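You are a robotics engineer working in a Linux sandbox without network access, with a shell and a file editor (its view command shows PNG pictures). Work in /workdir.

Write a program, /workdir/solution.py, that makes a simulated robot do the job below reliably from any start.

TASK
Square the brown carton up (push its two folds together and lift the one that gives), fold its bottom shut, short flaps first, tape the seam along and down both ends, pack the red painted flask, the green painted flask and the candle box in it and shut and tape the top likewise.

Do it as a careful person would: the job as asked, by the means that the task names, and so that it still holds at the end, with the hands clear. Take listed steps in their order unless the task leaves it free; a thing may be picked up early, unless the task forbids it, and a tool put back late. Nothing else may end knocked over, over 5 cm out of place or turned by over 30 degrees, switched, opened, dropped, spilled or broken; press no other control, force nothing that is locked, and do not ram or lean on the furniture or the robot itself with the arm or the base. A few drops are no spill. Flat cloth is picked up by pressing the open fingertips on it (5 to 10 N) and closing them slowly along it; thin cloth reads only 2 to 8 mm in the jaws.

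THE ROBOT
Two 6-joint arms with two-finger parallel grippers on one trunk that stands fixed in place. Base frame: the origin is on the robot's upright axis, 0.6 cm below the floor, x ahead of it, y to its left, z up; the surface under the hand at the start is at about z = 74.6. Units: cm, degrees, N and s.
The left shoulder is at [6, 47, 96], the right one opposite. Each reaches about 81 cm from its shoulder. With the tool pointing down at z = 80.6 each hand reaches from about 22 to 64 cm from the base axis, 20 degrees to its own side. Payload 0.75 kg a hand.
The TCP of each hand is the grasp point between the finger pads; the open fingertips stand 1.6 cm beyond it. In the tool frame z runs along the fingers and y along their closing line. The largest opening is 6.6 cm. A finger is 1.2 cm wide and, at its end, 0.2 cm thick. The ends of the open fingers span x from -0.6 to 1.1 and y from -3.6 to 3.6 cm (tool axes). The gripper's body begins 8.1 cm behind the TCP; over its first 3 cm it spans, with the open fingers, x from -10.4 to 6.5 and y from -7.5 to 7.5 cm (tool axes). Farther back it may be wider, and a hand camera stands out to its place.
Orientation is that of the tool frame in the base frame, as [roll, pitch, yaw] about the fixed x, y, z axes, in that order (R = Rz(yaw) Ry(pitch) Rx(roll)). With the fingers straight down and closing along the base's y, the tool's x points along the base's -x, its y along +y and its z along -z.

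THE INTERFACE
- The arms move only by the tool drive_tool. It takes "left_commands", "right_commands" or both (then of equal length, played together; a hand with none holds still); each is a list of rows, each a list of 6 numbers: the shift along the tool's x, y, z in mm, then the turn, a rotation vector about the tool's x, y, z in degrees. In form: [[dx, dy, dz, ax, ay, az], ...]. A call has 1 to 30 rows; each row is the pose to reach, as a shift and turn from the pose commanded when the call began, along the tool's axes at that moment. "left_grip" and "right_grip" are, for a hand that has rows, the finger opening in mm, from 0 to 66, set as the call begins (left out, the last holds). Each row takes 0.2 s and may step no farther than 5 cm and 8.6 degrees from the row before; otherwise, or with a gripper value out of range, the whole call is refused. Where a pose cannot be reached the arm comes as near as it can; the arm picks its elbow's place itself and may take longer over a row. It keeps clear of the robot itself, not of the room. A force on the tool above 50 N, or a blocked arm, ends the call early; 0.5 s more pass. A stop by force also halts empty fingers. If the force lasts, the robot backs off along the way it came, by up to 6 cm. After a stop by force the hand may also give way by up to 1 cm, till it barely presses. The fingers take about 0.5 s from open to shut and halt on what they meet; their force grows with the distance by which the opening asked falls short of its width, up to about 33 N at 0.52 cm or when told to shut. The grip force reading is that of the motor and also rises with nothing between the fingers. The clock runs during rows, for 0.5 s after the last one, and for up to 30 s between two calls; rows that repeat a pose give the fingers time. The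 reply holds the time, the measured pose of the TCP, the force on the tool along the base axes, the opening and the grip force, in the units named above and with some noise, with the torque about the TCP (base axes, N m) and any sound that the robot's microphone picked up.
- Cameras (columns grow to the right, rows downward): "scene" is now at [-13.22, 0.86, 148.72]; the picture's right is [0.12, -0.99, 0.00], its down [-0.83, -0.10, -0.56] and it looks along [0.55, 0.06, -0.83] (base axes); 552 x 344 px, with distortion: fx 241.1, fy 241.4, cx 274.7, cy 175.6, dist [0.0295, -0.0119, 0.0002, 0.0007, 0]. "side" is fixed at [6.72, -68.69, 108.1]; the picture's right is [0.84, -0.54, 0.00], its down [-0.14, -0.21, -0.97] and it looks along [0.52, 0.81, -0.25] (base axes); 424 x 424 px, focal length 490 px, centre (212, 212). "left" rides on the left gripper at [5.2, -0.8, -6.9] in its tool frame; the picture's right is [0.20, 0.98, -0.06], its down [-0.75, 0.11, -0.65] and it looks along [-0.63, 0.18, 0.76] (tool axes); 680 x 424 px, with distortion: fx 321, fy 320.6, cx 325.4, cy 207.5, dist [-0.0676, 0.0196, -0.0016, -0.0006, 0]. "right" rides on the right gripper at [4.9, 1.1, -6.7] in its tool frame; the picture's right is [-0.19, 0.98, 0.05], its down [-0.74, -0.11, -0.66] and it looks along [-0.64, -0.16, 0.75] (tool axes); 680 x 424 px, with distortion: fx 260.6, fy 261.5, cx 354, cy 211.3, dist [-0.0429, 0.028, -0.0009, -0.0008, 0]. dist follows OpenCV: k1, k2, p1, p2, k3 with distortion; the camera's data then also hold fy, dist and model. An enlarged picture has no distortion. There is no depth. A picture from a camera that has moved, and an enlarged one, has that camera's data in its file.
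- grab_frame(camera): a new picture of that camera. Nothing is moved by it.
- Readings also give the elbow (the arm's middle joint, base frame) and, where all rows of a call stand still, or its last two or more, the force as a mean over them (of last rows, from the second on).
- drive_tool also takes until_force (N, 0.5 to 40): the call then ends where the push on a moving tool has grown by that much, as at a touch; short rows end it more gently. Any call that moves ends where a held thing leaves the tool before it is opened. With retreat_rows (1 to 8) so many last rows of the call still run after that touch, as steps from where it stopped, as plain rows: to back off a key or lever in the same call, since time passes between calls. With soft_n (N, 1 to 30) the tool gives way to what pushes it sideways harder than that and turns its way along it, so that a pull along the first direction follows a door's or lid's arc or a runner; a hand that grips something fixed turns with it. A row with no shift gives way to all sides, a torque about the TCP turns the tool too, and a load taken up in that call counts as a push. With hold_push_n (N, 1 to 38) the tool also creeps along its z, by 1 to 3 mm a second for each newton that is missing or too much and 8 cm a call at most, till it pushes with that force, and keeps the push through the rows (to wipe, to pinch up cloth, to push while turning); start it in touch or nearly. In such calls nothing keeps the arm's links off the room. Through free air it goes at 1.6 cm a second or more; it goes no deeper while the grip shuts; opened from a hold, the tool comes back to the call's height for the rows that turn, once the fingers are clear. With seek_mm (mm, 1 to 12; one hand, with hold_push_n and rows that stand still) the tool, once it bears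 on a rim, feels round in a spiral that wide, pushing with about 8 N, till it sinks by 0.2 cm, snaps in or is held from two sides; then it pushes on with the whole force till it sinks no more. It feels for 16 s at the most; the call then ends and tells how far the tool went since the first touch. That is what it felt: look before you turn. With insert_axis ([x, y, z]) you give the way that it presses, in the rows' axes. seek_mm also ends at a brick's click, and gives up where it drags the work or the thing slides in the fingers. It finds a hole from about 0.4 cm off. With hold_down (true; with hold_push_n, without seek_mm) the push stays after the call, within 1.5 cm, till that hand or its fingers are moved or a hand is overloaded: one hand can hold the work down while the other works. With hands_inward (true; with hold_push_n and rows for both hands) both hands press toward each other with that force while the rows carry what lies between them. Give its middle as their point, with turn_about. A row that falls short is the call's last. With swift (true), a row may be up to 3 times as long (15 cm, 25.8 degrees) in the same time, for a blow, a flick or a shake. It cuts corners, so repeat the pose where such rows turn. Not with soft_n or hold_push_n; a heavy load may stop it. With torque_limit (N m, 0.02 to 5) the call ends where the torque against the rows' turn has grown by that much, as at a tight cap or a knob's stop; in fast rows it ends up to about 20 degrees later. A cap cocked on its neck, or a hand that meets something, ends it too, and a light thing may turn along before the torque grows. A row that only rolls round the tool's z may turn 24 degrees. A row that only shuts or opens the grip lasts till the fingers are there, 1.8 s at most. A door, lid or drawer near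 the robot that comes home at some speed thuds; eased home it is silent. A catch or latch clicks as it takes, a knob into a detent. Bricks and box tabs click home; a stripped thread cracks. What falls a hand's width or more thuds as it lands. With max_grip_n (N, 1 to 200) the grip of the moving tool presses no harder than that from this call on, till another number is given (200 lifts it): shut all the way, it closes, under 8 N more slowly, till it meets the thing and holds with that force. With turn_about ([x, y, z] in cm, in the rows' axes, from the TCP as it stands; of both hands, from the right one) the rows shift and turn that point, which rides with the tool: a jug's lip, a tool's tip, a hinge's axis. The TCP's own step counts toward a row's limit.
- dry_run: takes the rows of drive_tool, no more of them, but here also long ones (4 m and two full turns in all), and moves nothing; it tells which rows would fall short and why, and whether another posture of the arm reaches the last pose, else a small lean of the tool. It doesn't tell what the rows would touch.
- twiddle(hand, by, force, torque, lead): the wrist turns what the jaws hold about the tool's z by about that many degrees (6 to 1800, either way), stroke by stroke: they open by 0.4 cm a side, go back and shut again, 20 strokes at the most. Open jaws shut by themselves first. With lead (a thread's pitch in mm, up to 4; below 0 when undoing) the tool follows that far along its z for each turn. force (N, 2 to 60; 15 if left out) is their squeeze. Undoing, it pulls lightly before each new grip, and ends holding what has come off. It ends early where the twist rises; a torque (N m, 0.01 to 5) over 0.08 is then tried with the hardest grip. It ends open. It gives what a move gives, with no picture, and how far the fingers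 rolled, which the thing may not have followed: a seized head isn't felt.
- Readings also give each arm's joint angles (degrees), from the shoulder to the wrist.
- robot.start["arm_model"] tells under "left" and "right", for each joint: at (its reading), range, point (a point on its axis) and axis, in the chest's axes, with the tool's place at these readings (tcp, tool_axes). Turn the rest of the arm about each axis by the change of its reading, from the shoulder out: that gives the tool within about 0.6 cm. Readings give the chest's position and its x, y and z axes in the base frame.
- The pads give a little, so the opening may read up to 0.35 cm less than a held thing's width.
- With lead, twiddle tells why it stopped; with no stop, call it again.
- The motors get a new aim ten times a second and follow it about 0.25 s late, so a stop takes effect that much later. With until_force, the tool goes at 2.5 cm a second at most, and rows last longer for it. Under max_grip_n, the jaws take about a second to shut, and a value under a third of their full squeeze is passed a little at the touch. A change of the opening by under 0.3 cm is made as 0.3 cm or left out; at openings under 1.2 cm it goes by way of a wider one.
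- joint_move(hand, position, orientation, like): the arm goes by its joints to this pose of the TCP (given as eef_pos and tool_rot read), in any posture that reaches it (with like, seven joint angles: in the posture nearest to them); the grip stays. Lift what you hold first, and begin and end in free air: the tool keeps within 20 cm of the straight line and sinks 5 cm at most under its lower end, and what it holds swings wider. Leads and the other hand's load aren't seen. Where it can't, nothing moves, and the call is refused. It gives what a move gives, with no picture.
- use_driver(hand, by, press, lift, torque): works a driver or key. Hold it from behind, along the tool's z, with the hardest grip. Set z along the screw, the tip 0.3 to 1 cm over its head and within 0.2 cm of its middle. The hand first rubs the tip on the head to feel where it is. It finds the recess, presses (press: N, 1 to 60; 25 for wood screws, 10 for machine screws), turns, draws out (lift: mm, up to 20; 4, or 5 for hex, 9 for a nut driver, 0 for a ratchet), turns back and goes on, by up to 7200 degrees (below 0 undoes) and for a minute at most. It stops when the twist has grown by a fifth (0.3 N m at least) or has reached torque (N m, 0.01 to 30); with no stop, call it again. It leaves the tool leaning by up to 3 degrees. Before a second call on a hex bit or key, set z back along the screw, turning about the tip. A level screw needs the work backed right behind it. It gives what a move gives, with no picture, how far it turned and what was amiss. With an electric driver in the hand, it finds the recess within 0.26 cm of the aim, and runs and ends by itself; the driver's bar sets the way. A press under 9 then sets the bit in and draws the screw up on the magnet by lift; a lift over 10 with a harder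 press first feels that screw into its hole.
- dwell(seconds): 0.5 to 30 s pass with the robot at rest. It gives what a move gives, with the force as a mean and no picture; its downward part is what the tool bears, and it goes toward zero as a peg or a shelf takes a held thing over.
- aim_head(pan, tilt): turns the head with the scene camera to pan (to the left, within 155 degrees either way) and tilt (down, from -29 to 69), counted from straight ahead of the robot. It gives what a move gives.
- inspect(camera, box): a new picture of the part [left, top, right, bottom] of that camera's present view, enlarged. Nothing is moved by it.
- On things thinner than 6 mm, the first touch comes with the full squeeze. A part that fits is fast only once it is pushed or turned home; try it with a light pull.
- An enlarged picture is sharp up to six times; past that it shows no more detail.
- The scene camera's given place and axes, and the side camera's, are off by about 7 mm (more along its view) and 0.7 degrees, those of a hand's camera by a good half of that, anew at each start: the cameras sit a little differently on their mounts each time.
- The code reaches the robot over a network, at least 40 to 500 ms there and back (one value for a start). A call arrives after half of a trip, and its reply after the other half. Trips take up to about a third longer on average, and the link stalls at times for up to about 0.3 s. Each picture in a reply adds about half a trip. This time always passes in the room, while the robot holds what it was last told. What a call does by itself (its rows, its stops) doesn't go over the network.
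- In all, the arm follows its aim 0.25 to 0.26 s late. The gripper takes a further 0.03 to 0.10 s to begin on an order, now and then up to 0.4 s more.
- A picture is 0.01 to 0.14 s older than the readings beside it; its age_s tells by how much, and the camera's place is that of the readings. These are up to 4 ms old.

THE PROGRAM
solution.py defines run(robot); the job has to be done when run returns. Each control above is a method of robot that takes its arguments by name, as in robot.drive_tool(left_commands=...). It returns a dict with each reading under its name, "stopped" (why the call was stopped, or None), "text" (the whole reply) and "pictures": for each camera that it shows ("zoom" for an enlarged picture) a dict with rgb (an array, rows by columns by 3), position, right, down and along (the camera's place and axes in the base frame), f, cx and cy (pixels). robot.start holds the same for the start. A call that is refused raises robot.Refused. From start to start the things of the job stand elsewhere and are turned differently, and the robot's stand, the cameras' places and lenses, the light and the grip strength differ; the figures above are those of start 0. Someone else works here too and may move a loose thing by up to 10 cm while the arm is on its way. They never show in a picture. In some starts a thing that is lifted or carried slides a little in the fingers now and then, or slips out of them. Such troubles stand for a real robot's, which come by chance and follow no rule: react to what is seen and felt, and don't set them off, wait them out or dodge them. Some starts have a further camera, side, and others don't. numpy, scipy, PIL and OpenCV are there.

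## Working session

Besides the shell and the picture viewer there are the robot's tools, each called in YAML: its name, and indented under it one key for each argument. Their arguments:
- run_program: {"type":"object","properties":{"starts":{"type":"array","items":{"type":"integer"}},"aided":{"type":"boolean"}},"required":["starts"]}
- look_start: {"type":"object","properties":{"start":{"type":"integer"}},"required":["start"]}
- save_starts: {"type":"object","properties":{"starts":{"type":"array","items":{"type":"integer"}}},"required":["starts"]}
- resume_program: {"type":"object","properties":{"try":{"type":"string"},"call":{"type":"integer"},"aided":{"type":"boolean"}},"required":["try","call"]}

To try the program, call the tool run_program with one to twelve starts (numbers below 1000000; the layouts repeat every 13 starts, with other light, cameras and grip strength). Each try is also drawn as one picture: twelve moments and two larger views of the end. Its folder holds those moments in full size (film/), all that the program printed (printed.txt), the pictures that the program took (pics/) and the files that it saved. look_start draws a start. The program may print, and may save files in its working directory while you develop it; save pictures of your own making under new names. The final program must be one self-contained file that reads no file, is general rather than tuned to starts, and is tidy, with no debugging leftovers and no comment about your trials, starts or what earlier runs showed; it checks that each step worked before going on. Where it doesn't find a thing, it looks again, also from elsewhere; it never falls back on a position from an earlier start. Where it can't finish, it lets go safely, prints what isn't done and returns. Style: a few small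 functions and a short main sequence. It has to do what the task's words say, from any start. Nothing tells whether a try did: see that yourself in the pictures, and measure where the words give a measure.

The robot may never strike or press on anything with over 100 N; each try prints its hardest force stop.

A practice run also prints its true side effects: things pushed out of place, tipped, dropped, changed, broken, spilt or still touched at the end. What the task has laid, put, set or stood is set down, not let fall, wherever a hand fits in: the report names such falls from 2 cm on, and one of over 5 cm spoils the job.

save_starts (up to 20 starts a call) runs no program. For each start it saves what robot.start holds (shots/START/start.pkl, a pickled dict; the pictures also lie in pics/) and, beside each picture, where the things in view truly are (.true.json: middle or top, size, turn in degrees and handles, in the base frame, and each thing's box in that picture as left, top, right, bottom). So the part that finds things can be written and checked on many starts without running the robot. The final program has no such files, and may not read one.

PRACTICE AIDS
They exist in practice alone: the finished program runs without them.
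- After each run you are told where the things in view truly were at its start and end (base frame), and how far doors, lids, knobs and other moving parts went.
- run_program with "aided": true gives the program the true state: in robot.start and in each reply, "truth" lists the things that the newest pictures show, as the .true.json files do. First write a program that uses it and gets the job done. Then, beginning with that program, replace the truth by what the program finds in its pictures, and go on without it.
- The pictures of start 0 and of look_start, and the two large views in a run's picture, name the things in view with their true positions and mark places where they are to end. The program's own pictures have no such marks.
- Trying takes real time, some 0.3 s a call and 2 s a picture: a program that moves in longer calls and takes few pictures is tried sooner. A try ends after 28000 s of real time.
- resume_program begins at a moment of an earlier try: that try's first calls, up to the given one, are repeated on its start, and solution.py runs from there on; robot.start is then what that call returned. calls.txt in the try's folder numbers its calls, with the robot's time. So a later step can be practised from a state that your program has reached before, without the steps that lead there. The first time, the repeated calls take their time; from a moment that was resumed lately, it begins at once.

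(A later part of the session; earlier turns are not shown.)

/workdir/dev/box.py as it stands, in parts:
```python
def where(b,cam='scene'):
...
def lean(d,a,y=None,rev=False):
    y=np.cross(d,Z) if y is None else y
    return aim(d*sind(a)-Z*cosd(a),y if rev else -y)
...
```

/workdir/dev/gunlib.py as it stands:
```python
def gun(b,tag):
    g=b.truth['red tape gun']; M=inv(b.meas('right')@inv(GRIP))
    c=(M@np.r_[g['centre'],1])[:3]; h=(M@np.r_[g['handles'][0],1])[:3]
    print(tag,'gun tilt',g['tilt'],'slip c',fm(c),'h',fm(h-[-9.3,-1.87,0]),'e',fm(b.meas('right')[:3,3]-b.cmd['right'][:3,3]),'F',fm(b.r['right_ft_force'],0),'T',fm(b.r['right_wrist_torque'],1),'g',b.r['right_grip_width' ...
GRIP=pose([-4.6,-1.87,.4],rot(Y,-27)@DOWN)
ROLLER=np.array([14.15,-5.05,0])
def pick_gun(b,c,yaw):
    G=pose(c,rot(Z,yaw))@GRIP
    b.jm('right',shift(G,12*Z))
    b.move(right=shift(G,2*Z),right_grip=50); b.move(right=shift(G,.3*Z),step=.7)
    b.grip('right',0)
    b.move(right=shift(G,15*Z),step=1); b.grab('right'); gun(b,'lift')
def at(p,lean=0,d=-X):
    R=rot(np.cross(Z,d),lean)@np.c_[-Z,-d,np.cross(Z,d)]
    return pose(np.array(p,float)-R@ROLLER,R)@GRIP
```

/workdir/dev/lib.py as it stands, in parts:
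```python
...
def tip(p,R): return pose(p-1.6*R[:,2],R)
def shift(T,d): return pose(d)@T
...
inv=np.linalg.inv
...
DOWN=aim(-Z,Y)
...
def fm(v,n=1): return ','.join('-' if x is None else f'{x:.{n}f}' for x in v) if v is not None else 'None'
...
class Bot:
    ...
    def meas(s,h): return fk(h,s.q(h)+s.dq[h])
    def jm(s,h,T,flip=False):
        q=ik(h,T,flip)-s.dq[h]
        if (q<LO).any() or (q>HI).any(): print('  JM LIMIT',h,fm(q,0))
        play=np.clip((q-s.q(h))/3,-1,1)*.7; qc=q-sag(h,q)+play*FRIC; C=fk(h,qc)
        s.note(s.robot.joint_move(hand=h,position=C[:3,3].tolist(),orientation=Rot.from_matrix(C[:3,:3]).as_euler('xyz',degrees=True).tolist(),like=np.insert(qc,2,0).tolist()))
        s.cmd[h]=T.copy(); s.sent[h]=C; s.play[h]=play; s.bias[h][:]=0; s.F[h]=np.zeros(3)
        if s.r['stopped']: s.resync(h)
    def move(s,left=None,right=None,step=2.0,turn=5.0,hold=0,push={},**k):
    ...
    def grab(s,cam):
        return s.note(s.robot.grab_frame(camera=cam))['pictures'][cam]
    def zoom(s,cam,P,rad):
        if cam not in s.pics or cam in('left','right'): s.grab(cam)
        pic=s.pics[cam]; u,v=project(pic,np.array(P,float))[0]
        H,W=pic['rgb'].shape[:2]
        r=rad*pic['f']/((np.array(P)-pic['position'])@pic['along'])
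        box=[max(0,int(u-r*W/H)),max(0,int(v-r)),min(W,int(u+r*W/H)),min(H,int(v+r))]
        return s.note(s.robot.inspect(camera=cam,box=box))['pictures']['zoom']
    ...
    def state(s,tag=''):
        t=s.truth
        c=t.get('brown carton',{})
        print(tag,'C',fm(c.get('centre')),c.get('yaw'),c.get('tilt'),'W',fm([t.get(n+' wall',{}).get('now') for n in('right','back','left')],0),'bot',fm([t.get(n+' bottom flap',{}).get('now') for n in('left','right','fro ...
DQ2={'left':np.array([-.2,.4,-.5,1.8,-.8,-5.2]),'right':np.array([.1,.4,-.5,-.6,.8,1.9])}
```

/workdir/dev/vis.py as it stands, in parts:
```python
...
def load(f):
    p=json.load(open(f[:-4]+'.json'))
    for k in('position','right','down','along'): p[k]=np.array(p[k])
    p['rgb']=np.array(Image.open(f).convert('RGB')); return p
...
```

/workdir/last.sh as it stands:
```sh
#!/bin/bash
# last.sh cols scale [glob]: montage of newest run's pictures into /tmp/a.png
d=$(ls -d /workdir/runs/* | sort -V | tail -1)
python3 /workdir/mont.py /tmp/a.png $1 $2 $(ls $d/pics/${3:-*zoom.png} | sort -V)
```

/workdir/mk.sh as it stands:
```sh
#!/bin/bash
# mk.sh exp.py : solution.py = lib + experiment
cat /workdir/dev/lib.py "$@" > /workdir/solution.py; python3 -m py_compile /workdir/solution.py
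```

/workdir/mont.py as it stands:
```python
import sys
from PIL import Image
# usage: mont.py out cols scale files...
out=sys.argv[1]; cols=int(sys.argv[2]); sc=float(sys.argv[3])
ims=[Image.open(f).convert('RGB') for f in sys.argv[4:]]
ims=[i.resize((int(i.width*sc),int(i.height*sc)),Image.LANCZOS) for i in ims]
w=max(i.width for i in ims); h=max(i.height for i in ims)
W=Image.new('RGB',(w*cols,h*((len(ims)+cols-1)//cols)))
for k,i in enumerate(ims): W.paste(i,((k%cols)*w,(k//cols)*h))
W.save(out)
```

resume_program:
  try: "032_start2"
  call: 156
  aided: true

```text
start 2: the program ran to its end; ended at 249 s after 28 calls; force stops 0; side effects: tape gun is still touched; picture: runs/033_start2/film.png
truly, at the start (base frame, cm): brown carton middle [45.2, -2.1, 75.1], turned -90.0 degrees; red painted flask middle [49.3, 22.9, 77.1], turned 73.0 degrees; brown carton inside top [41.2, -2.1, 82.8], turned -90.0 degrees; green painted flask middle [41.1, 27.8, 77.1], turned -84.0 degrees; candle box middle [57.5, 23.0, 77.0], turned -122.0 degrees; order tray middle [49.0, 24.3, 75.8], turned -99.0 degrees; brown carton back bottom flap middle [36.7, -17.1, 76.0], turned to 0.0 degrees (shut 90.0, open 0.0); brown carton front bottom flap middle [36.8, -2.1, 75.1], turned to 0.0 degrees (shut 90.0, open 0.0); brown carton left bottom flap middle [37.2, 0.4, 75.8], turned to 0.0 degrees (shut 90.0, open 0.0); brown carton right bottom flap middle [37.1, -19.6, 75.4], turned to -0.0 degrees (shut 90.0, open 0.0); brown carton back wall middle [45.1, -17.1, 76.0], turned to 178.0 degrees (shut 90.0, open 0.0); brown carton left wall middle [45.2, 0.4, 75.8], turned to 2.0 degrees (shut 90.0, open 0.0); brown carton back top flap middle [53.5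, -17.2, 76.0], turned to 0.0 degrees (shut 90.0, open 0.0); brown carton left top flap middle [53.2, 0.3, 75.8], turned to 0.0 degrees (shut 90.0, open 0.0); brown carton front top flap middle [53.6, -2.2, 75.1], turned to 0.0 degrees (shut 90.0, open 0.0); checked cloth middle [71.2, 49.9, 77.0], its own corners [[78.0, 49.3, 78.0], [76.5, 41.9, 75.1], [77.1, 43.8, 77.8], [67.5, 60.9, 75.0]], 22% lying open
truly, at the end (base frame, cm): brown carton middle [33.7, -5.7, 87.1], turned -89.0 degrees; red painted flask middle [49.3, 22.9, 77.1], turned 73.0 degrees; brown carton inside top [41.3, -5.6, 91.0], turned -89.0 degrees; green painted flask middle [41.1, 27.8, 77.1], turned -84.0 degrees; candle box middle [57.5, 23.0, 77.0], turned -122.0 degrees; red tape gun middle [41.1, -7.9, 110.9], turned 94.0 degrees; brown carton front bottom flap middle [37.5, -5.6, 91.6], turned to 90.3 degrees (shut 90.0, open 0.0); brown carton back bottom flap middle [45.2, -6.0, 91.6], turned to 90.3 degrees (shut 90.0, open 0.0); brown carton right bottom flap middle [41.5, -12.2, 91.3], turned to 90.0 degrees (shut 90.0, open 0.0); brown carton left bottom flap middle [41.2, 0.6, 91.3], turned to 90.0 degrees (shut 90.0, open 0.0); order tray middle [49.0, 24.3, 75.8], turned -99.0 degrees; brown carton right wall middle [41.4, -16.0, 87.1], turned to 88.3 degrees (shut 90.0, open 0.0); brown carton left wall middle [41.3, 4.4, 87.1], turned to 88.3 degrees (shut 90.0, open 0.0); brown carton back wall middle [49.0, -5.9, 87.1], turned to 91.7 degrees (shut 90.0, open 0.0); brown carton right top flap middle [41.4, -16.0, 79.1], turned to 0.0 degrees (shut 90.0, open 0.0); brown carton front top flap middle [33.7, -5.7, 78.7], turned to 0.2 degrees (shut 90.0, open 0.0)
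truly, parts that move: brown carton back bottom flap turns from 90 (shut) to 0 (open) degrees: 0 at the start, 0 to 90.3 on the way, 90.3 at the end; brown carton front bottom flap turns from 90 (shut) to 0 (open) degrees: 0 at the start, 0 to 90.3 on the way, 90.3 at the end; brown carton left bottom flap turns from 90 (shut) to 0 (open) degrees: 0 at the start, 0 to 90 on the way, 90 at the end; brown carton right bottom flap turns from 90 (shut) to 0 (open) degrees: -0 at the start, -0 to 90 on the way, 90 at the end; brown carton back wall turns from 90 (shut) to 0 (open) degrees: 178 at the start, 91.7 to 178 on the way, 91.7 at the end; brown carton left wall turns from 90 (shut) to 0 (open) degrees: 2 at the start, 2 to 88.3 on the way, 88.3 at the end; brown carton back top flap turns from 90 (shut) to 0 (open) degrees: 0 at the start, 0 to 0 on the way, 0 at the end; brown carton left top flap turns from 90 (shut) to 0 (open) degrees: 0 at the start, 0 to 0 on the way, 0 at the end
free C 33.5,-5.7,87.1 -89.0 90 W 88,92,88 bot 90,90,90,90 top -,0,2,-
lift C 33.5,-5.7,87.1 -89.0 90 W 88,92,88 bot 90,90,90,90 top -,0,2,-
   roller 0.1,-7.0,-0.2,1.0 -3,-4,-8
  TXT heard: rip
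  TXT heard: rip
out C 33.5,-5.7,87.1 -89.0 90 W 88,92,88 bot 90,90,90,90 top -,0,1,-
   roller -5.9,-8.5,0.0,1.0 -3,-10,-8
lean-15 C 33.5,-5.7,87.1 -89.0 90 W 88,92,88 bot 90,90,90,90 top -,0,1,-
   roller -6.0,-8.1,0.1,1.0 5,11,-3
lean-30 C 33.5,-5.7,87.1 -89.0 90 W 88,92,88 bot 90,90,90,90 top -,0,1,-
   roller -6.1,-8.1,0.1,1.0 4,10,-4
lean-45 C 33.5,-5.7,87.1 -89.0 90 W 88,92,88 bot 90,90,90,90 top -,0,1,-
   roller -6.0,-8.3,-0.1,1.0 4,8,-5
lean-60 C 33.7,-5.7,87.1 -89.0 90 W 88,92,88 bot 90,90,90,90 top -,0,0,-
   roller -6.2,-10.8,1.0,1.0 0,-0,8
pull C 33.7,-5.7,87.1 -89.0 90 W 88,92,88 bot 90,90,90,90 top -,0,0,-
   roller -9.0,-10.3,0.3,1.0 -4,-6,-4
  TXT heard: snap
away C 33.7,-5.7,87.1 -89.0 90 W 88,92,88 bot 90,90,90,90 top -,0,0,-
   roller -9.0,-14.3,0.1,1.0 -2,-7,-7
```

```bash
cd /workdir; ./last.sh 4 1
```

```text
(no output)
```

View /tmp/a.png

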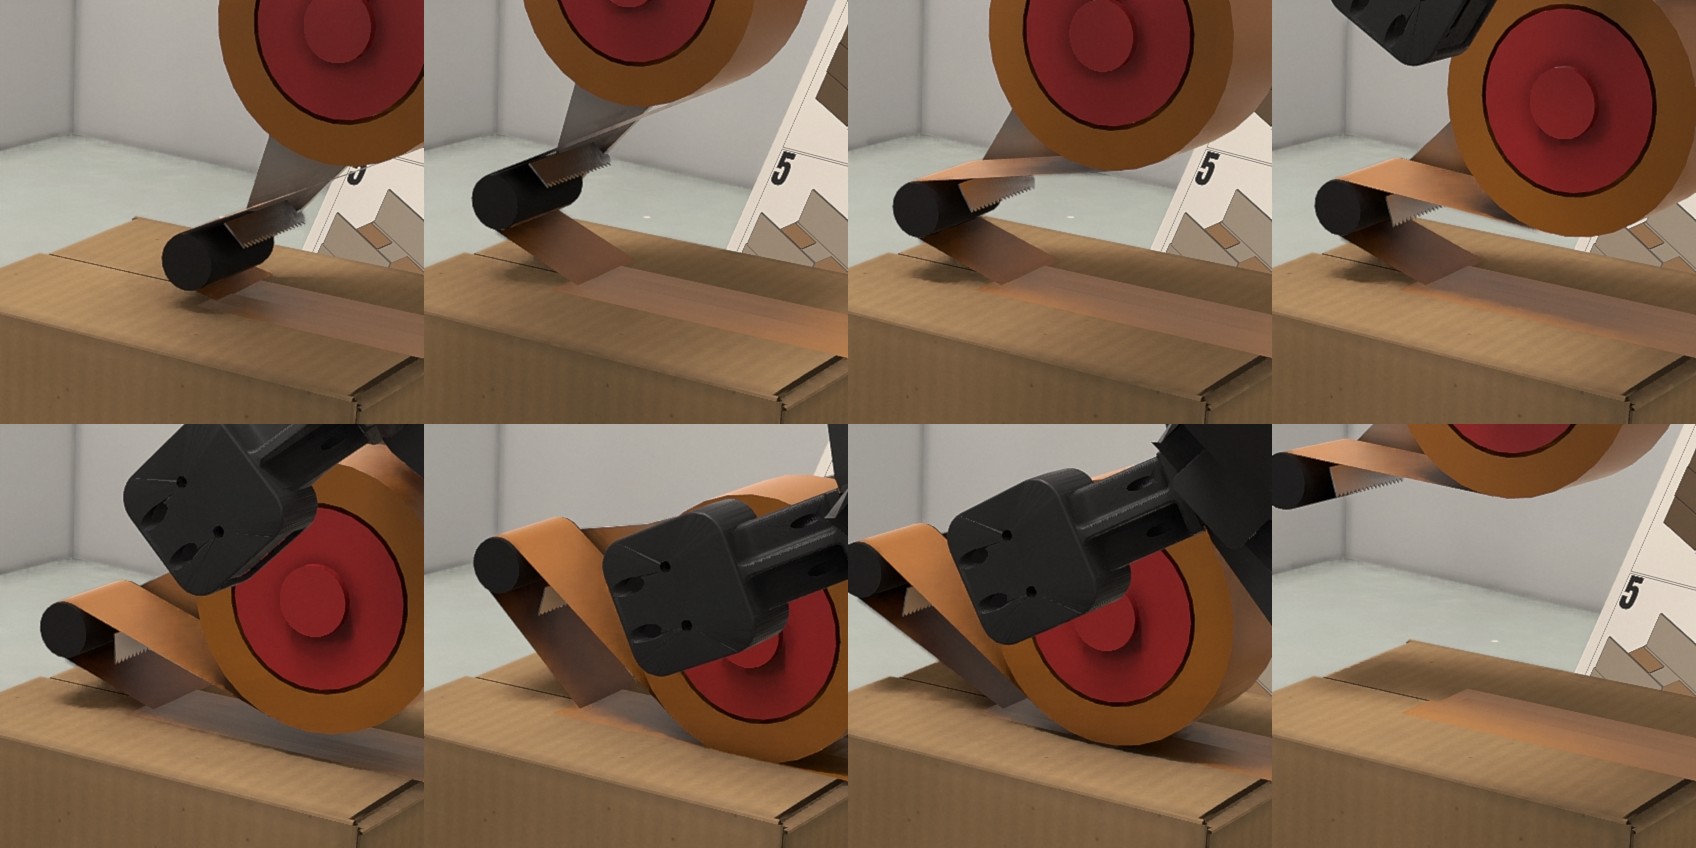

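```bash
cd /workdir
cat > dev/e7.py <<'EOF'
def run(robot):
    b=Bot(robot,DQ2); table=74.9
    C,th=where(b); c=C[:3,3]; u=C[:3,0]; n=C[:3,2]; b.state('free')
    def look(tag,pic=1):
        if pic: b.zoom('side',c+4*Z+5*u,9)
        print(tag,'roller',fm(inv(C)@b.meas('right')@inv(GRIP)@np.r_[ROLLER,1]),fm(b.r['right_ft_force'],0))
    b.load['right']=5; b.at['right']=(inv(GRIP)@np.r_[ROLLER,1])[:3]
    d=-u; e=c+10.36*u
    b.jm('right',at(c+9*Z+8*u,0,d))
    for off in(4,3.2,2.5,1.8,1.1):
        p=c+8*u+off*n
        b.move(right=at(p+7.5*Z,0,d)); r=b.move(right=[at(p+6.1*Z,0,d),at(p+6.1*Z-2*u,0,d)],step=.5,push={'right':-5*Z}); look(f'off{off}',0)
        b.move(right=at(p+8*Z-2*u,0,d))
        if 'rip' in r['text']: break
    look('off')
    for z in np.arange(6.8,5,-.15):
        p=c+2*u
        r=b.move(right=[at(p+z*Z,0,d),at(p+z*Z-1.5*u,0,d),at(p+z*Z,0,d)],step=.5); look(f'z{z:.2f}',0)
        if 'rip' in r['text']: break
    b.move(right=at(p+8*Z-2*u,0,d)); look('z')
    b.move(left=shift(b.cmd['left'],8*Z-4*u)); b.jm('left',tip(np.array([40,30,100]),DOWN))
    b.move(right=at(c+17*Z+6*u,0,d)); look('let go'); b.grab('scene'); b.state()
    b.jm('right',at(e+3.2*u+8*Z,-15,d))
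    b.move(right=at(e+2.2*u+2.5*Z,-15,d),step=1)
    b.move(right=at(e+.7*u+2.5*Z,-15,d),step=.3); look('wall',0)
    b.move(right=at(e+.3*u+3.2*Z,-15,d),step=.3); look('wall',0)
    b.move(right=[at(e+3*u+3.2*Z,-15,d),at(e+3*u+7*Z,-15,d)]); look('wall'); b.grab('scene'); b.state()
EOF
./mk.sh dev/box.py dev/gunlib.py dev/e7.py
```

```text
(no output)
```

resume_program:
  try: "030_start2"
  call: 130
  aided: true

```text
start 2: the program crashed; ended at 197 s after 2 calls; force stops 0; side effects: carton back bottom is still touched; carton front bottom is still touched; tape gun is still touched; picture: runs/034_start2/film.png
truly, at the start (base frame, cm): brown carton middle [45.2, -2.1, 75.1], turned -90.0 degrees; red painted flask middle [49.3, 22.9, 77.1], turned 73.0 degrees; brown carton inside top [41.2, -2.1, 82.8], turned -90.0 degrees; green painted flask middle [41.1, 27.8, 77.1], turned -84.0 degrees; candle box middle [57.5, 23.0, 77.0], turned -122.0 degrees; order tray middle [49.0, 24.3, 75.8], turned -99.0 degrees; brown carton back bottom flap middle [36.7, -17.1, 76.0], turned to 0.0 degrees (shut 90.0, open 0.0); brown carton front bottom flap middle [36.8, -2.1, 75.1], turned to 0.0 degrees (shut 90.0, open 0.0); brown carton left bottom flap middle [37.2, 0.4, 75.8], turned to 0.0 degrees (shut 90.0, open 0.0); brown carton right bottom flap middle [37.1, -19.6, 75.4], turned to -0.0 degrees (shut 90.0, open 0.0); brown carton back wall middle [45.1, -17.1, 76.0], turned to 178.0 degrees (shut 90.0, open 0.0); brown carton left wall middle [45.2, 0.4, 75.8], turned to 2.0 degrees (shut 90.0, open 0.0); brown carton back top flap middle [53.5, -17.2, 76.0], turned to 0.0 degrees (shut 90.0, open 0.0); brown carton left top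 flap middle [53.2, 0.3, 75.8], turned to 0.0 degrees (shut 90.0, open 0.0); brown carton front top flap middle [53.6, -2.2, 75.1], turned to 0.0 degrees (shut 90.0, open 0.0); checked cloth middle [71.2, 49.9, 77.0], its own corners [[78.0, 49.3, 78.0], [76.5, 41.9, 75.1], [77.1, 43.8, 77.8], [67.5, 60.9, 75.0]], 22% lying open
truly, at the end (base frame, cm): brown carton middle [33.4, -5.7, 87.1], turned -90.0 degrees; red painted flask middle [49.3, 22.9, 77.1], turned 73.0 degrees; brown carton inside top [41.1, -5.6, 91.0], turned -90.0 degrees; green painted flask middle [41.1, 27.8, 77.1], turned -84.0 degrees; candle box middle [57.5, 23.0, 77.0], turned -122.0 degrees; brown carton left bottom flap middle [40.9, 0.5, 91.2], turned to 90.0 degrees (shut 90.0, open 0.0); brown carton left wall middle [41.0, 4.3, 87.1], turned to 88.3 degrees (shut 90.0, open 0.0); red tape gun middle [41.2, -31.0, 101.7], turned 93.0 degrees; brown carton front bottom flap middle [37.2, -5.7, 91.6], turned to 90.3 degrees (shut 90.0, open 0.0); brown carton back bottom flap middle [44.9, -6.0, 91.6], turned to 90.3 degrees (shut 90.0, open 0.0); brown carton back wall middle [48.8, -6.0, 87.1], turned to 91.7 degrees (shut 90.0, open 0.0); brown carton right bottom flap middle [41.2, -12.2, 91.3], turned to 90.0 degrees (shut 90.0, open 0.0); brown carton front top flap middle [33.6, -5.7, 78.7], turned to 2.4 degrees (shut 90.0, open 0.0); brown carton right wall middle [41.2, -16.0, 87.1], turned to 88.3 degrees (shut 90.0, open 0.0); brown carton right top flap middle [41.1, -16.0, 79.1], turned to 0.0 degrees (shut 90.0, open 0.0); order tray middle [49.0, 24.3, 75.8], turned -99.0 degrees
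truly, parts that move: brown carton back bottom flap turns from 90 (shut) to 0 (open) degrees: 0 at the start, 0 to 90.3 on the way, 90.3 at the end; brown carton front bottom flap turns from 90 (shut) to 0 (open) degrees: 0 at the start, 0 to 90.3 on the way, 90.3 at the end; brown carton left bottom flap turns from 90 (shut) to 0 (open) degrees: 0 at the start, 0 to 90 on the way, 90 at the end; brown carton right bottom flap turns from 90 (shut) to 0 (open) degrees: -0 at the start, -0 to 90 on the way, 90 at the end; brown carton back wall turns from 90 (shut) to 0 (open) degrees: 178 at the start, 91.7 to 178 on the way, 91.7 at the end; brown carton left wall turns from 90 (shut) to 0 (open) degrees: 2 at the start, 2 to 88.3 on the way, 88.3 at the end; brown carton back top flap turns from 90 (shut) to 0 (open) degrees: 0 at the start, 0 to 0 on the way, 0 at the end; brown carton left top flap turns from 90 (shut) to 0 (open) degrees: 0 at the start, 0 to 0 on the way, 0 at the end
free C 33.4,-5.7,87.1 -90.0 90 W 88,92,88 bot 90,90,90,90 top -,0,2,-
Traceback (most recent call last):
  File "solution.py", line 205, in run
    b.jm('right',at(c+9*Z+8*u,0,d))
    ~~~~^^^^^^^^^^^^^^^^^^^^^^^^^^^
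  File "solution.py", line 80, in jm
    s.note(s.robot.joint_move(hand=h,position=C[:3,3].tolist(),orientation=Rot.from_matrix(C[:3,:3]).as_euler('xyz',degrees=True).tolist(),like=np.insert(qc,2,0).tolist()))
           ~~~~~~~~~~~~~~~~~~^^^^^^^^^^^^^^^^^^^^^^^^^^^^^^^^^^^^^^^^^^^^^^^^^^^^^^^^^^^^^^^^^^^^^^^^^^^^^^^^^^^^^^^^^^^^^^^^^^^^^^^^^^^^^^^^^^^^^^^^^^^^^^^^^^^^^^^^^^^^^^
Refused: it found no way there; nothing moved
```

```bash
cd /workdir; ./last.sh 4 1
```

```text
ls: cannot access '/workdir/runs/034_start2/pics/*zoom.png': No such file or directory
Traceback (most recent call last):
  File "/workdir/mont.py", line 7, in <module>
    w=max(i.width for i in ims); h=max(i.height for i in ims)
ValueError: max() iterable argument is empty
```

View /tmp/a.png

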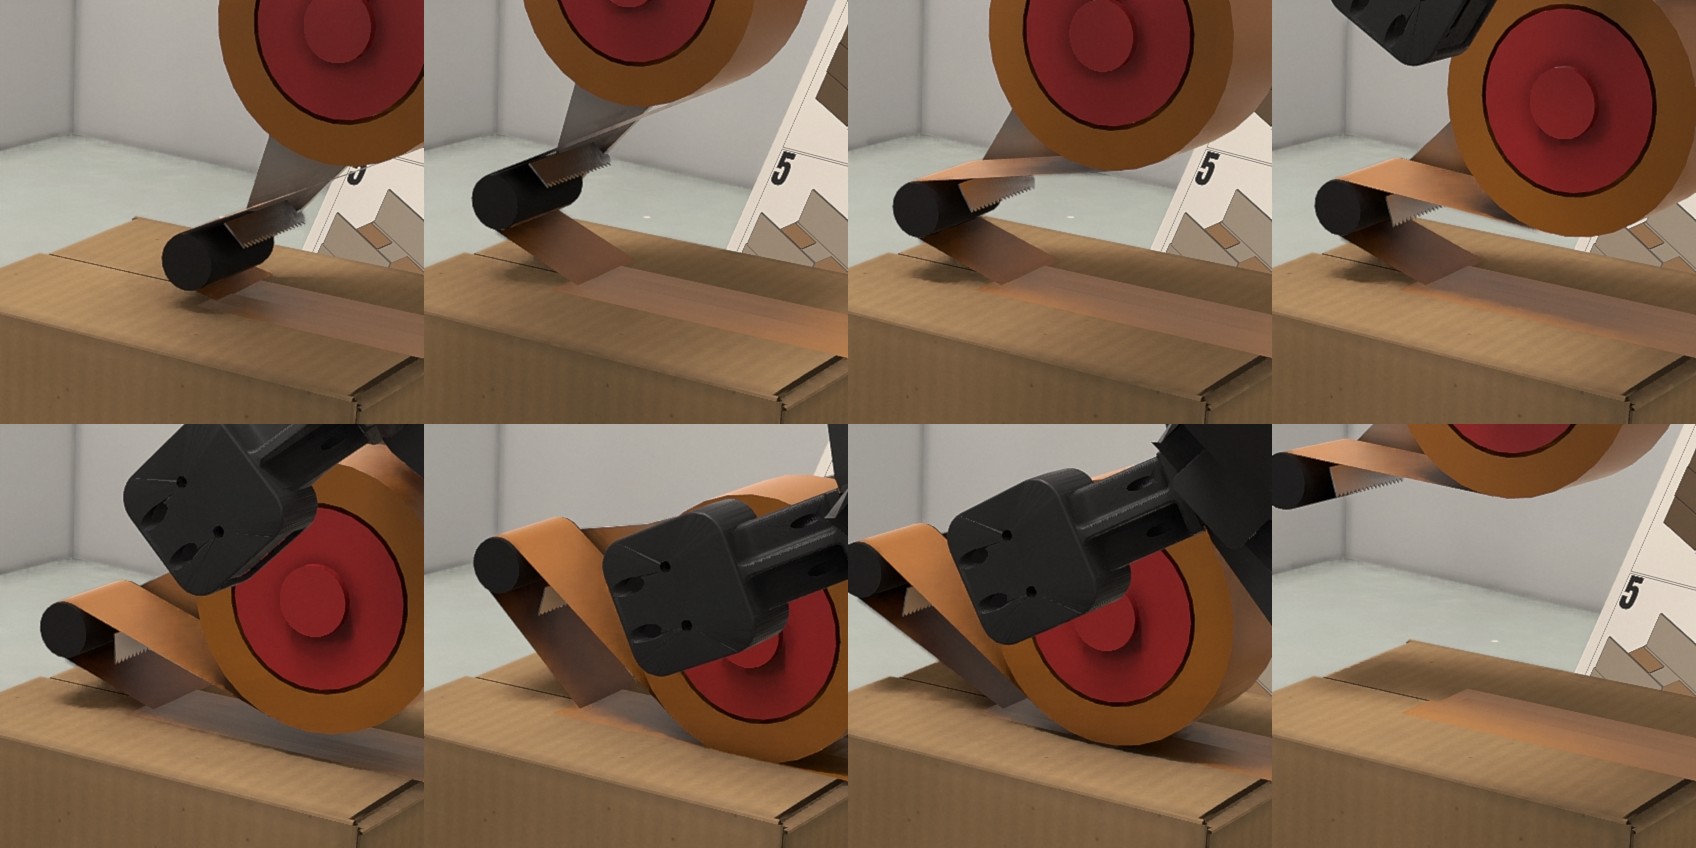

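```bash
cd /workdir; sed -i "s/b.jm('right',at(c+9\*Z+8\*u,0,d))/b.jm('right',at(e+3.2*u+7*Z,-35,d)); b.move(right=[at(e+3.2*u+9*Z,-25,d),at(c+9*Z+8*u,0,d)],step=1)/; s/b.jm('right',at(e+3.2\*u+8\*Z,-15,d))/b.move(right=at(e+3.2*u+8*Z,-15,d))/" dev/e7.py; ./mk.sh dev/box.py dev/gunlib.py dev/e7.py
```

```text
(no output)
```

resume_program:
  try: "030_start2"
  call: 130
  aided: true

```text
start 2: the program ran to its end; ended at 228 s after 23 calls; force stops 0; side effects: tape gun is still touched; picture: runs/035_start2/film.png
truly, at the start (base frame, cm): brown carton middle [45.2, -2.1, 75.1], turned -90.0 degrees; red painted flask middle [49.3, 22.9, 77.1], turned 73.0 degrees; brown carton inside top [41.2, -2.1, 82.8], turned -90.0 degrees; green painted flask middle [41.1, 27.8, 77.1], turned -84.0 degrees; candle box middle [57.5, 23.0, 77.0], turned -122.0 degrees; order tray middle [49.0, 24.3, 75.8], turned -99.0 degrees; brown carton back bottom flap middle [36.7, -17.1, 76.0], turned to 0.0 degrees (shut 90.0, open 0.0); brown carton front bottom flap middle [36.8, -2.1, 75.1], turned to 0.0 degrees (shut 90.0, open 0.0); brown carton left bottom flap middle [37.2, 0.4, 75.8], turned to 0.0 degrees (shut 90.0, open 0.0); brown carton right bottom flap middle [37.1, -19.6, 75.4], turned to -0.0 degrees (shut 90.0, open 0.0); brown carton back wall middle [45.1, -17.1, 76.0], turned to 178.0 degrees (shut 90.0, open 0.0); brown carton left wall middle [45.2, 0.4, 75.8], turned to 2.0 degrees (shut 90.0, open 0.0); brown carton back top flap middle [53.5, -17.2, 76.0], turned to 0.0 degrees (shut 90.0, open 0.0); brown carton left top flap middle [53.2, 0.3, 75.8], turned to 0.0 degrees (shut 90.0, open 0.0); brown carton front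 top flap middle [53.6, -2.2, 75.1], turned to 0.0 degrees (shut 90.0, open 0.0); checked cloth middle [71.2, 49.9, 77.0], its own corners [[78.0, 49.3, 78.0], [76.5, 41.9, 75.1], [77.1, 43.8, 77.8], [67.5, 60.9, 75.0]], 22% lying open
truly, at the end (base frame, cm): brown carton middle [33.6, -4.8, 87.1], turned -89.0 degrees; red painted flask middle [49.3, 22.9, 77.1], turned 73.0 degrees; brown carton inside top [41.2, -4.6, 91.0], turned -89.0 degrees; green painted flask middle [41.1, 27.8, 77.1], turned -84.0 degrees; candle box middle [57.5, 23.0, 77.0], turned -122.0 degrees; red tape gun middle [41.1, -27.6, 106.5], turned 93.0 degrees; brown carton right bottom flap middle [41.5, -11.2, 91.4], turned to 88.3 degrees (shut 90.0, open 0.0); brown carton right wall middle [41.5, -15.0, 87.1], turned to 88.4 degrees (shut 90.0, open 0.0); order tray middle [49.0, 24.3, 75.8], turned -99.0 degrees; brown carton back bottom flap middle [45.9, -4.9, 94.0], turned to 52.8 degrees (shut 90.0, open 0.0); brown carton front bottom flap middle [36.6, -4.7, 94.0], turned to 52.8 degrees (shut 90.0, open 0.0); brown carton left wall middle [41.0, 5.4, 87.1], turned to 88.4 degrees (shut 90.0, open 0.0); brown carton left bottom flap middle [41.0, 1.5, 91.4], turned to 88.3 degrees (shut 90.0, open 0.0); brown carton back wall middle [48.9, -4.9, 87.1], turned to 91.6 degrees (shut 90.0, open 0.0); brown carton right top flap middle [41.4, -15.0, 79.1], turned to 0.0 degrees (shut 90.0, open 0.0); brown carton front top flap middle [33.6, -4.8, 78.7], turned to 1.4 degrees (shut 90.0, open 0.0)
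truly, parts that move: brown carton back bottom flap turns from 90 (shut) to 0 (open) degrees: 0 at the start, 0 to 90.3 on the way, 52.8 at the end; brown carton front bottom flap turns from 90 (shut) to 0 (open) degrees: 0 at the start, 0 to 90.3 on the way, 52.8 at the end; brown carton left bottom flap turns from 90 (shut) to 0 (open) degrees: 0 at the start, 0 to 90 on the way, 88.3 at the end; brown carton right bottom flap turns from 90 (shut) to 0 (open) degrees: -0 at the start, -0 to 90 on the way, 88.3 at the end; brown carton back wall turns from 90 (shut) to 0 (open) degrees: 178 at the start, 91.6 to 178 on the way, 91.6 at the end; brown carton left wall turns from 90 (shut) to 0 (open) degrees: 2 at the start, 2 to 88.4 on the way, 88.4 at the end; brown carton back top flap turns from 90 (shut) to 0 (open) degrees: 0 at the start, 0 to 0 on the way, 0 at the end; brown carton left top flap turns from 90 (shut) to 0 (open) degrees: 0 at the start, 0 to 0 on the way, 0 at the end
free C 33.4,-5.7,87.1 -90.0 90 W 88,92,88 bot 90,90,90,90 top -,0,2,-
off4 roller 6.4,-6.2,4.3,1.0 -4,-6,1
off roller 6.2,-7.8,4.1,1.0 2,0,-8
z6.80 roller 1.9,-7.0,0.1,1.0 3,10,-2
z roller -0.0,-8.2,0.0,1.0 -3,-8,-8
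let go roller 6.1,-17.3,0.1,1.0 2,2,-8
 C 33.5,-5.7,87.1 -90.0 90 W 88,92,88 bot 88,88,53,53 top -,0,1,-
wall roller 11.2,-2.7,0.3,1.0 -4,-5,-5
wall roller 10.9,-3.1,0.3,1.0 -3,-5,-6
wall roller 13.6,-7.4,0.1,1.0 2,1,-8
 C 33.6,-4.8,87.1 -89.0 90 W 88,92,88 bot 88,88,53,53 top -,0,1,-
```

```bash
cd /workdir; ./last.sh 4 1
```

```text
(no output)
```

```bash
cd /workdir; sed -i "s/'rip' in r\['text'\]/'heard' in r['text']/" dev/e7.py; sed -i "s/for off in(4,3.2/for off in(3.2/" dev/e7.py; ./mk.sh dev/box.py dev/gunlib.py dev/e7.py
```

```text
(no output)
```

resume_program:
  try: "030_start2"
  call: 130
  aided: true

```text
start 2: the program ran to its end; ended at 242 s after 32 calls; force stops 0; side effects: tape gun is still touched; picture: runs/036_start2/film.png
truly, at the start (base frame, cm): brown carton middle [45.2, -2.1, 75.1], turned -90.0 degrees; red painted flask middle [49.3, 22.9, 77.1], turned 73.0 degrees; brown carton inside top [41.2, -2.1, 82.8], turned -90.0 degrees; green painted flask middle [41.1, 27.8, 77.1], turned -84.0 degrees; candle box middle [57.5, 23.0, 77.0], turned -122.0 degrees; order tray middle [49.0, 24.3, 75.8], turned -99.0 degrees; brown carton back bottom flap middle [36.7, -17.1, 76.0], turned to 0.0 degrees (shut 90.0, open 0.0); brown carton front bottom flap middle [36.8, -2.1, 75.1], turned to 0.0 degrees (shut 90.0, open 0.0); brown carton left bottom flap middle [37.2, 0.4, 75.8], turned to 0.0 degrees (shut 90.0, open 0.0); brown carton right bottom flap middle [37.1, -19.6, 75.4], turned to -0.0 degrees (shut 90.0, open 0.0); brown carton back wall middle [45.1, -17.1, 76.0], turned to 178.0 degrees (shut 90.0, open 0.0); brown carton left wall middle [45.2, 0.4, 75.8], turned to 2.0 degrees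 (shut 90.0, open 0.0); brown carton back top flap middle [53.5, -17.2, 76.0], turned to 0.0 degrees (shut 90.0, open 0.0); brown carton left top flap middle [53.2, 0.3, 75.8], turned to 0.0 degrees (shut 90.0, open 0.0); brown carton front top flap middle [53.6, -2.2, 75.1], turned to 0.0 degrees (shut 90.0, open 0.0); checked cloth middle [71.2, 49.9, 77.0], its own corners [[78.0, 49.3, 78.0], [76.5, 41.9, 75.1], [77.1, 43.8, 77.8], [67.5, 60.9, 75.0]], 22% lying open
truly, at the end (base frame, cm): brown carton middle [33.6, -4.8, 87.1], turned -89.0 degrees; red painted flask middle [49.3, 22.9, 77.1], turned 73.0 degrees; brown carton inside top [41.3, -4.6, 91.0], turned -89.0 degrees; green painted flask middle [41.1, 27.8, 77.1], turned -84.0 degrees; candle box middle [57.5, 23.0, 77.0], turned -122.0 degrees; red tape gun middle [41.1, -27.5, 106.5], turned 93.0 degrees; brown carton right bottom flap middle [41.5, -11.2, 91.3], turned to 89.3 degrees (shut 90.0, open 0.0); brown carton right wall middle [41.5, -15.0, 87.1], turned to 88.3 degrees (shut 90.0, open 0.0); order tray middle [49.0, 24.3, 75.8], turned -99.0 degrees; brown carton left wall middle [41.1, 5.3, 87.1], turned to 88.3 degrees (shut 90.0, open 0.0); brown carton back bottom flap middle [45.2, -5.0, 92.4], turned to 78.4 degrees (shut 90.0, open 0.0); brown carton front bottom flap middle [37.4, -4.7, 92.4], turned to 78.3 degrees (shut 90.0, open 0.0); brown carton left bottom flap middle [41.1, 1.5, 91.3], turned to 89.3 degrees (shut 90.0, open 0.0); brown carton back wall middle [49.0, -4.9, 87.1], turned to 91.7 degrees (shut 90.0, open 0.0); brown carton right top flap middle [41.5, -15.0, 79.1], turned to 0.0 degrees (shut 90.0, open 0.0); brown carton front top flap middle [33.7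, -4.8, 78.7], turned to 1.0 degrees (shut 90.0, open 0.0)
truly, parts that move: brown carton back bottom flap turns from 90 (shut) to 0 (open) degrees: 0 at the start, 0 to 90.3 on the way, 78.4 at the end; brown carton front bottom flap turns from 90 (shut) to 0 (open) degrees: 0 at the start, 0 to 90.3 on the way, 78.3 at the end; brown carton left bottom flap turns from 90 (shut) to 0 (open) degrees: 0 at the start, 0 to 90 on the way, 89.3 at the end; brown carton right bottom flap turns from 90 (shut) to 0 (open) degrees: -0 at the start, -0 to 90 on the way, 89.3 at the end; brown carton back wall turns from 90 (shut) to 0 (open) degrees: 178 at the start, 91.7 to 178 on the way, 91.7 at the end; brown carton left wall turns from 90 (shut) to 0 (open) degrees: 2 at the start, 2 to 88.3 on the way, 88.3 at the end; brown carton back top flap turns from 90 (shut) to 0 (open) degrees: 0 at the start, 0 to 0 on the way, 0 at the end; brown carton left top flap turns from 90 (shut) to 0 (open) degrees: 0 at the start, 0 to 0 on the way, 0 at the end
free C 33.4,-5.7,87.1 -90.0 90 W 88,92,88 bot 90,90,90,90 top -,0,2,-
off3.2 roller 6.5,-6.2,3.6,1.0 -4,-6,1
off2.5 roller 6.5,-6.3,2.9,1.0 -3,-7,1
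  TXT heard: rip
off1.8 roller 6.5,-6.2,2.1,1.0 -3,-6,0
off roller 5.9,-7.8,1.9,1.0 1,1,-8
z6.80 roller 1.8,-7.1,-0.1,1.0 4,10,-2
z6.65 roller 1.9,-6.9,-0.0,1.0 4,10,-2
z6.50 roller 2.1,-6.5,0.1,1.0 5,10,-2
  TXT heard: snap, rip
z6.35 roller 2.0,-6.4,0.1,1.0 4,10,-3
z roller -0.1,-8.1,0.1,1.0 -2,-8,-8
  TXT heard: snap
let go roller 6.0,-17.4,0.1,1.0 1,1,-8
 C 33.6,-5.7,87.1 -90.0 90 W 88,92,88 bot 89,89,78,78 top -,0,1,-
wall roller 11.2,-2.6,0.2,1.0 -3,-6,-5
wall roller 11.0,-3.2,0.2,1.0 -4,-5,-5
wall roller 13.4,-7.5,0.0,1.0 2,2,-9
 C 33.6,-4.8,87.1 -89.0 90 W 88,92,88 bot 89,89,78,78 top -,0,1,-
```

```bash
cd /workdir; ./last.sh 4 1
```

```text
(no output)
```

View /tmp/a.png

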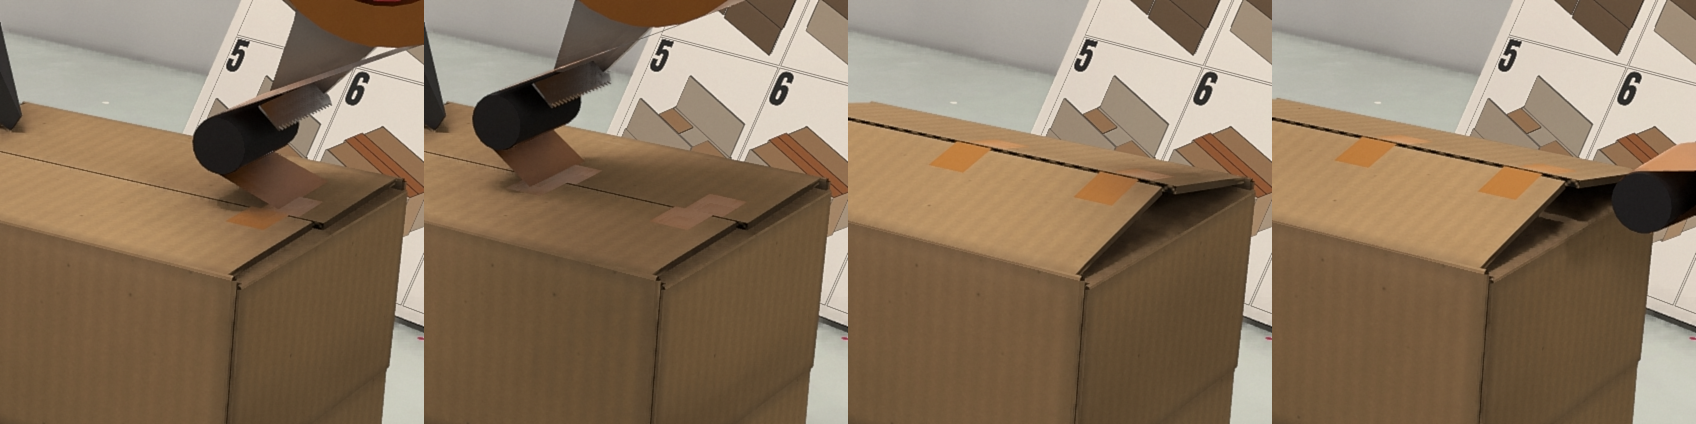

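```bash
cd /workdir; tail -1 runs/033*/calls.txt
cat > dev/e7.py <<'EOF'
def run(robot):
    b=Bot(robot,DQ2); table=74.9
    C,th=where(b); c=C[:3,3]; u=C[:3,0]; n=C[:3,2]; b.state('free')
    def look(tag,pic=1):
        if pic: b.zoom('side',c+4*Z-7*u,12)
        b.grab('scene'); b.state(tag)
        print(tag,'roller',fm(inv(C)@b.meas('right')@inv(GRIP)@np.r_[ROLLER,1]),fm(b.r['right_ft_force'],0))
    b.load['right']=5; b.at['right']=(inv(GRIP)@np.r_[ROLLER,1])[:3]
    d=-u
    b.move(right=at(c+14*Z+12*u,0,d))
    R=lean(u,60); p=c-10.4*u-2*Z
    b.jm('left',tip(p-4*u+3*Z,R)); b.move(left=[tip(p-2*u,R),tip(p+13*u,R),tip(p+8*u,R),tip(p-6*u+8*Z,R)],step=1)
    C,th=where(b); c=C[:3,3]; u=C[:3,0]; n=C[:3,2]; b.state('moved'); d=-u; e=c+10.36*d
    b.move(right=at(c+8*Z+2*d,10,d))
    b.move(right=[at(c+6.1*Z+2*d,10,d),at(c+6.1*Z+9.5*d,30,d)],step=.7,push={'right':-4*Z}); look('end')
    b.move(right=[at(e+6.4*Z+1.8*d,45,d),at(e+4.2*Z+1.8*d,45,d)],step=.7); look('over')
    b.move(right=[at(e+4*Z+.6*d,45,d)],step=.3); look('touch')
    b.move(right=[at(e+0*Z-1.5*d,45,d)],step=.5); look('down'); b.grab('left')
    b.move(right=[at(e+0*Z+2*d,45,d),at(e+7*Z+2*d,45,d)],step=.7); look('off'); b.grab('left')
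EOF
./mk.sh dev/box.py dev/gunlib.py dev/e7.py
```

```text
184 248.4 s grab_frame
```

resume_program:
  try: "033_start2"
  call: 184
  aided: true

```text
start 2: the program crashed; ended at 271 s after 11 calls; force stops 0; side effects: tape gun is still touched; picture: runs/037_start2/film.png
truly, at the start (base frame, cm): brown carton middle [45.2, -2.1, 75.1], turned -90.0 degrees; red painted flask middle [49.3, 22.9, 77.1], turned 73.0 degrees; brown carton inside top [41.2, -2.1, 82.8], turned -90.0 degrees; green painted flask middle [41.1, 27.8, 77.1], turned -84.0 degrees; candle box middle [57.5, 23.0, 77.0], turned -122.0 degrees; order tray middle [49.0, 24.3, 75.8], turned -99.0 degrees; brown carton back bottom flap middle [36.7, -17.1, 76.0], turned to 0.0 degrees (shut 90.0, open 0.0); brown carton front bottom flap middle [36.8, -2.1, 75.1], turned to 0.0 degrees (shut 90.0, open 0.0); brown carton left bottom flap middle [37.2, 0.4, 75.8], turned to 0.0 degrees (shut 90.0, open 0.0); brown carton right bottom flap middle [37.1, -19.6, 75.4], turned to -0.0 degrees (shut 90.0, open 0.0); brown carton back wall middle [45.1, -17.1, 76.0], turned to 178.0 degrees (shut 90.0, open 0.0); brown carton left wall middle [45.2, 0.4, 75.8], turned to 2.0 degrees (shut 90.0, open 0.0); brown carton back top flap middle [53.5, -17.2, 76.0], turned to 0.0 degrees (shut 90.0, open 0.0); brown carton left top flap middle [53.2, 0.3, 75.8], turned to 0.0 degrees (shut 90.0, open 0.0); brown carton front top flap middle [53.6, -2.2, 75.1], turned to 0.0 degrees (shut 90.0, open 0.0); checked cloth middle [71.2, 49.9, 77.0], its own corners [[78.0, 49.3, 78.0], [76.5, 41.9, 75.1], [77.1, 43.8, 77.8], [67.5, 60.9, 75.0]], 22% lying open
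truly, at the end (base frame, cm): brown carton middle [33.7, -18.3, 87.1], turned -88.0 degrees; red painted flask middle [49.3, 22.9, 77.1], turned 73.0 degrees; brown carton inside top [41.3, -18.1, 91.0], turned -88.0 degrees; green painted flask middle [41.1, 27.8, 77.1], turned -84.0 degrees; candle box middle [57.5, 23.0, 77.0], turned -122.0 degrees; red tape gun middle [41.0, -5.5, 107.6], turned -90.0 degrees; brown carton left wall middle [41.0, -8.1, 87.1], turned to 88.3 degrees (shut 90.0, open 0.0); brown carton left bottom flap middle [41.0, -11.9, 91.3], turned to 90.0 degrees (shut 90.0, open 0.0); order tray middle [49.0, 24.3, 75.8], turned -99.0 degrees; brown carton left top flap middle [41.0, -8.1, 79.1], turned to 0.0 degrees (shut 90.0, open 0.0); brown carton front bottom flap middle [37.5, -18.2, 91.6], turned to 90.3 degrees (shut 90.0, open 0.0); brown carton back bottom flap middle [45.2, -18.3, 91.6], turned to 90.3 degrees (shut 90.0, open 0.0); brown carton right bottom flap middle [41.7, -24.6, 91.3], turned to 90.0 degrees (shut 90.0, open 0.0); brown carton back wall middle [49.0, -18.2, 87.1], turned to 91.7 degrees (shut 90.0, open 0.0); brown carton front top flap middle [33.7, -18.3, 78.7], turned to 0.1 degrees (shut 90.0, open 0.0); brown carton back top flap middle [48.9, -18.2, 78.7], turned to 1.5 degrees (shut 90.0, open 0.0)
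truly, parts that move: brown carton back bottom flap turns from 90 (shut) to 0 (open) degrees: 0 at the start, 0 to 90.3 on the way, 90.3 at the end; brown carton front bottom flap turns from 90 (shut) to 0 (open) degrees: 0 at the start, 0 to 90.3 on the way, 90.3 at the end; brown carton left bottom flap turns from 90 (shut) to 0 (open) degrees: 0 at the start, 0 to 90 on the way, 90 at the end; brown carton right bottom flap turns from 90 (shut) to 0 (open) degrees: -0 at the start, -0 to 90 on the way, 90 at the end; brown carton back wall turns from 90 (shut) to 0 (open) degrees: 178 at the start, 91.7 to 178 on the way, 91.7 at the end; brown carton left wall turns from 90 (shut) to 0 (open) degrees: 2 at the start, 2 to 88.3 on the way, 88.3 at the end; brown carton back top flap turns from 90 (shut) to 0 (open) degrees: 0 at the start, 0 to 2 on the way, 1.5 at the end; brown carton left top flap turns from 90 (shut) to 0 (open) degrees: 0 at the start, 0 to 0 on the way, 0 at the end
free C 33.7,-5.7,87.1 -89.0 90 W 88,92,88 bot 90,90,90,90 top 0,0,-,-
moved C 33.7,-18.3,87.1 -88.0 90 W 88,92,88 bot 90,90,90,90 top 0,-,0,-
  TXT heard: rip
end C 33.7,-18.3,87.1 -88.0 90 W 88,92,88 bot 90,90,90,90 top 0,-,0,2
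end roller -10.4,-6.0,0.3,1.0 -4,-12,-8
Traceback (most recent call last):
  File "solution.py", line 212, in run
    b.move(right=[at(e+6.4*Z+1.8*d,45,d),at(e+4.2*Z+1.8*d,45,d)],step=.7); look('over')
    ~~~~~~^^^^^^^^^^^^^^^^^^^^^^^^^^^^^^^^^^^^^^^^^^^^^^^^^^^^^^^^^^^^^^^
  File "solution.py", line 102, in move
    if ((q<LO).any() or (q>HI).any() or abs(q-q0).max()>(30 if abs(q[4])>15 else 400)) and not warned: raise RuntimeError(f'LIMIT {h} {fm(q,0)} {fm(q0,0)}')
                                                                                                       ^^^^^^^^^^^^^^^^^^^^^^^^^^^^^^^^^^^^^^^^^^^^^^^^^^^^^
RuntimeError: LIMIT right 73,55,18,-70,95,-151 73,49,29,-69,92,-145
```

```bash
cd /workdir; ./last.sh 3 .8 '*[mt].png'
```

```text
(no output)
```

View /tmp/a.png

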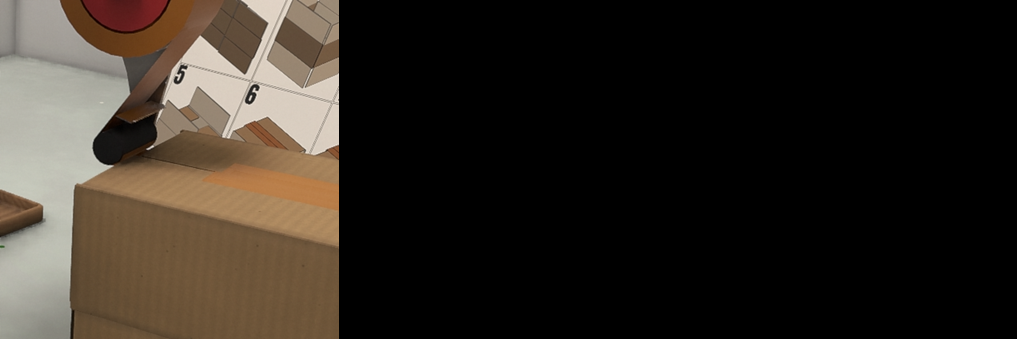

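```bash
cd /workdir; sed -i 's/tip(p+13\*u,R),tip(p+8\*u,R),tip(p-6\*u+8\*Z,R)/tip(p+20*u,R),tip(p+12*u,R),tip(p-6*u+8*Z,R)/; s/at(c+14\*Z+12\*u,0,d))/at(c+14*Z+14*u,0,d))/' dev/e7.py
sed -i "s/b.move(right=\[at(c+6.1\*Z+2\*d,10,d),at(c+6.1\*Z+9.5\*d,30,d)\],step=.7,push={'right':-4\*Z}); look('end')/b.move(right=[at(c+5.9*Z+2*d,10,d),at(c+5.9*Z+9.5*d,15,d)],step=.7,push={'right':-6*Z}); look('end'); gun(b,'')/" dev/e7.py
sed -i "s/look('over')/look('over'); gun(b,'')/; s/e+6.4\*Z+1.8\*d,45,d)/e+6.8*Z+1.8*d,30,d),at(e+6.4*Z+1.8*d,45,d)/" dev/e7.py
./mk.sh dev/box.py dev/gunlib.py dev/e7.py
```

```text
(no output)
```

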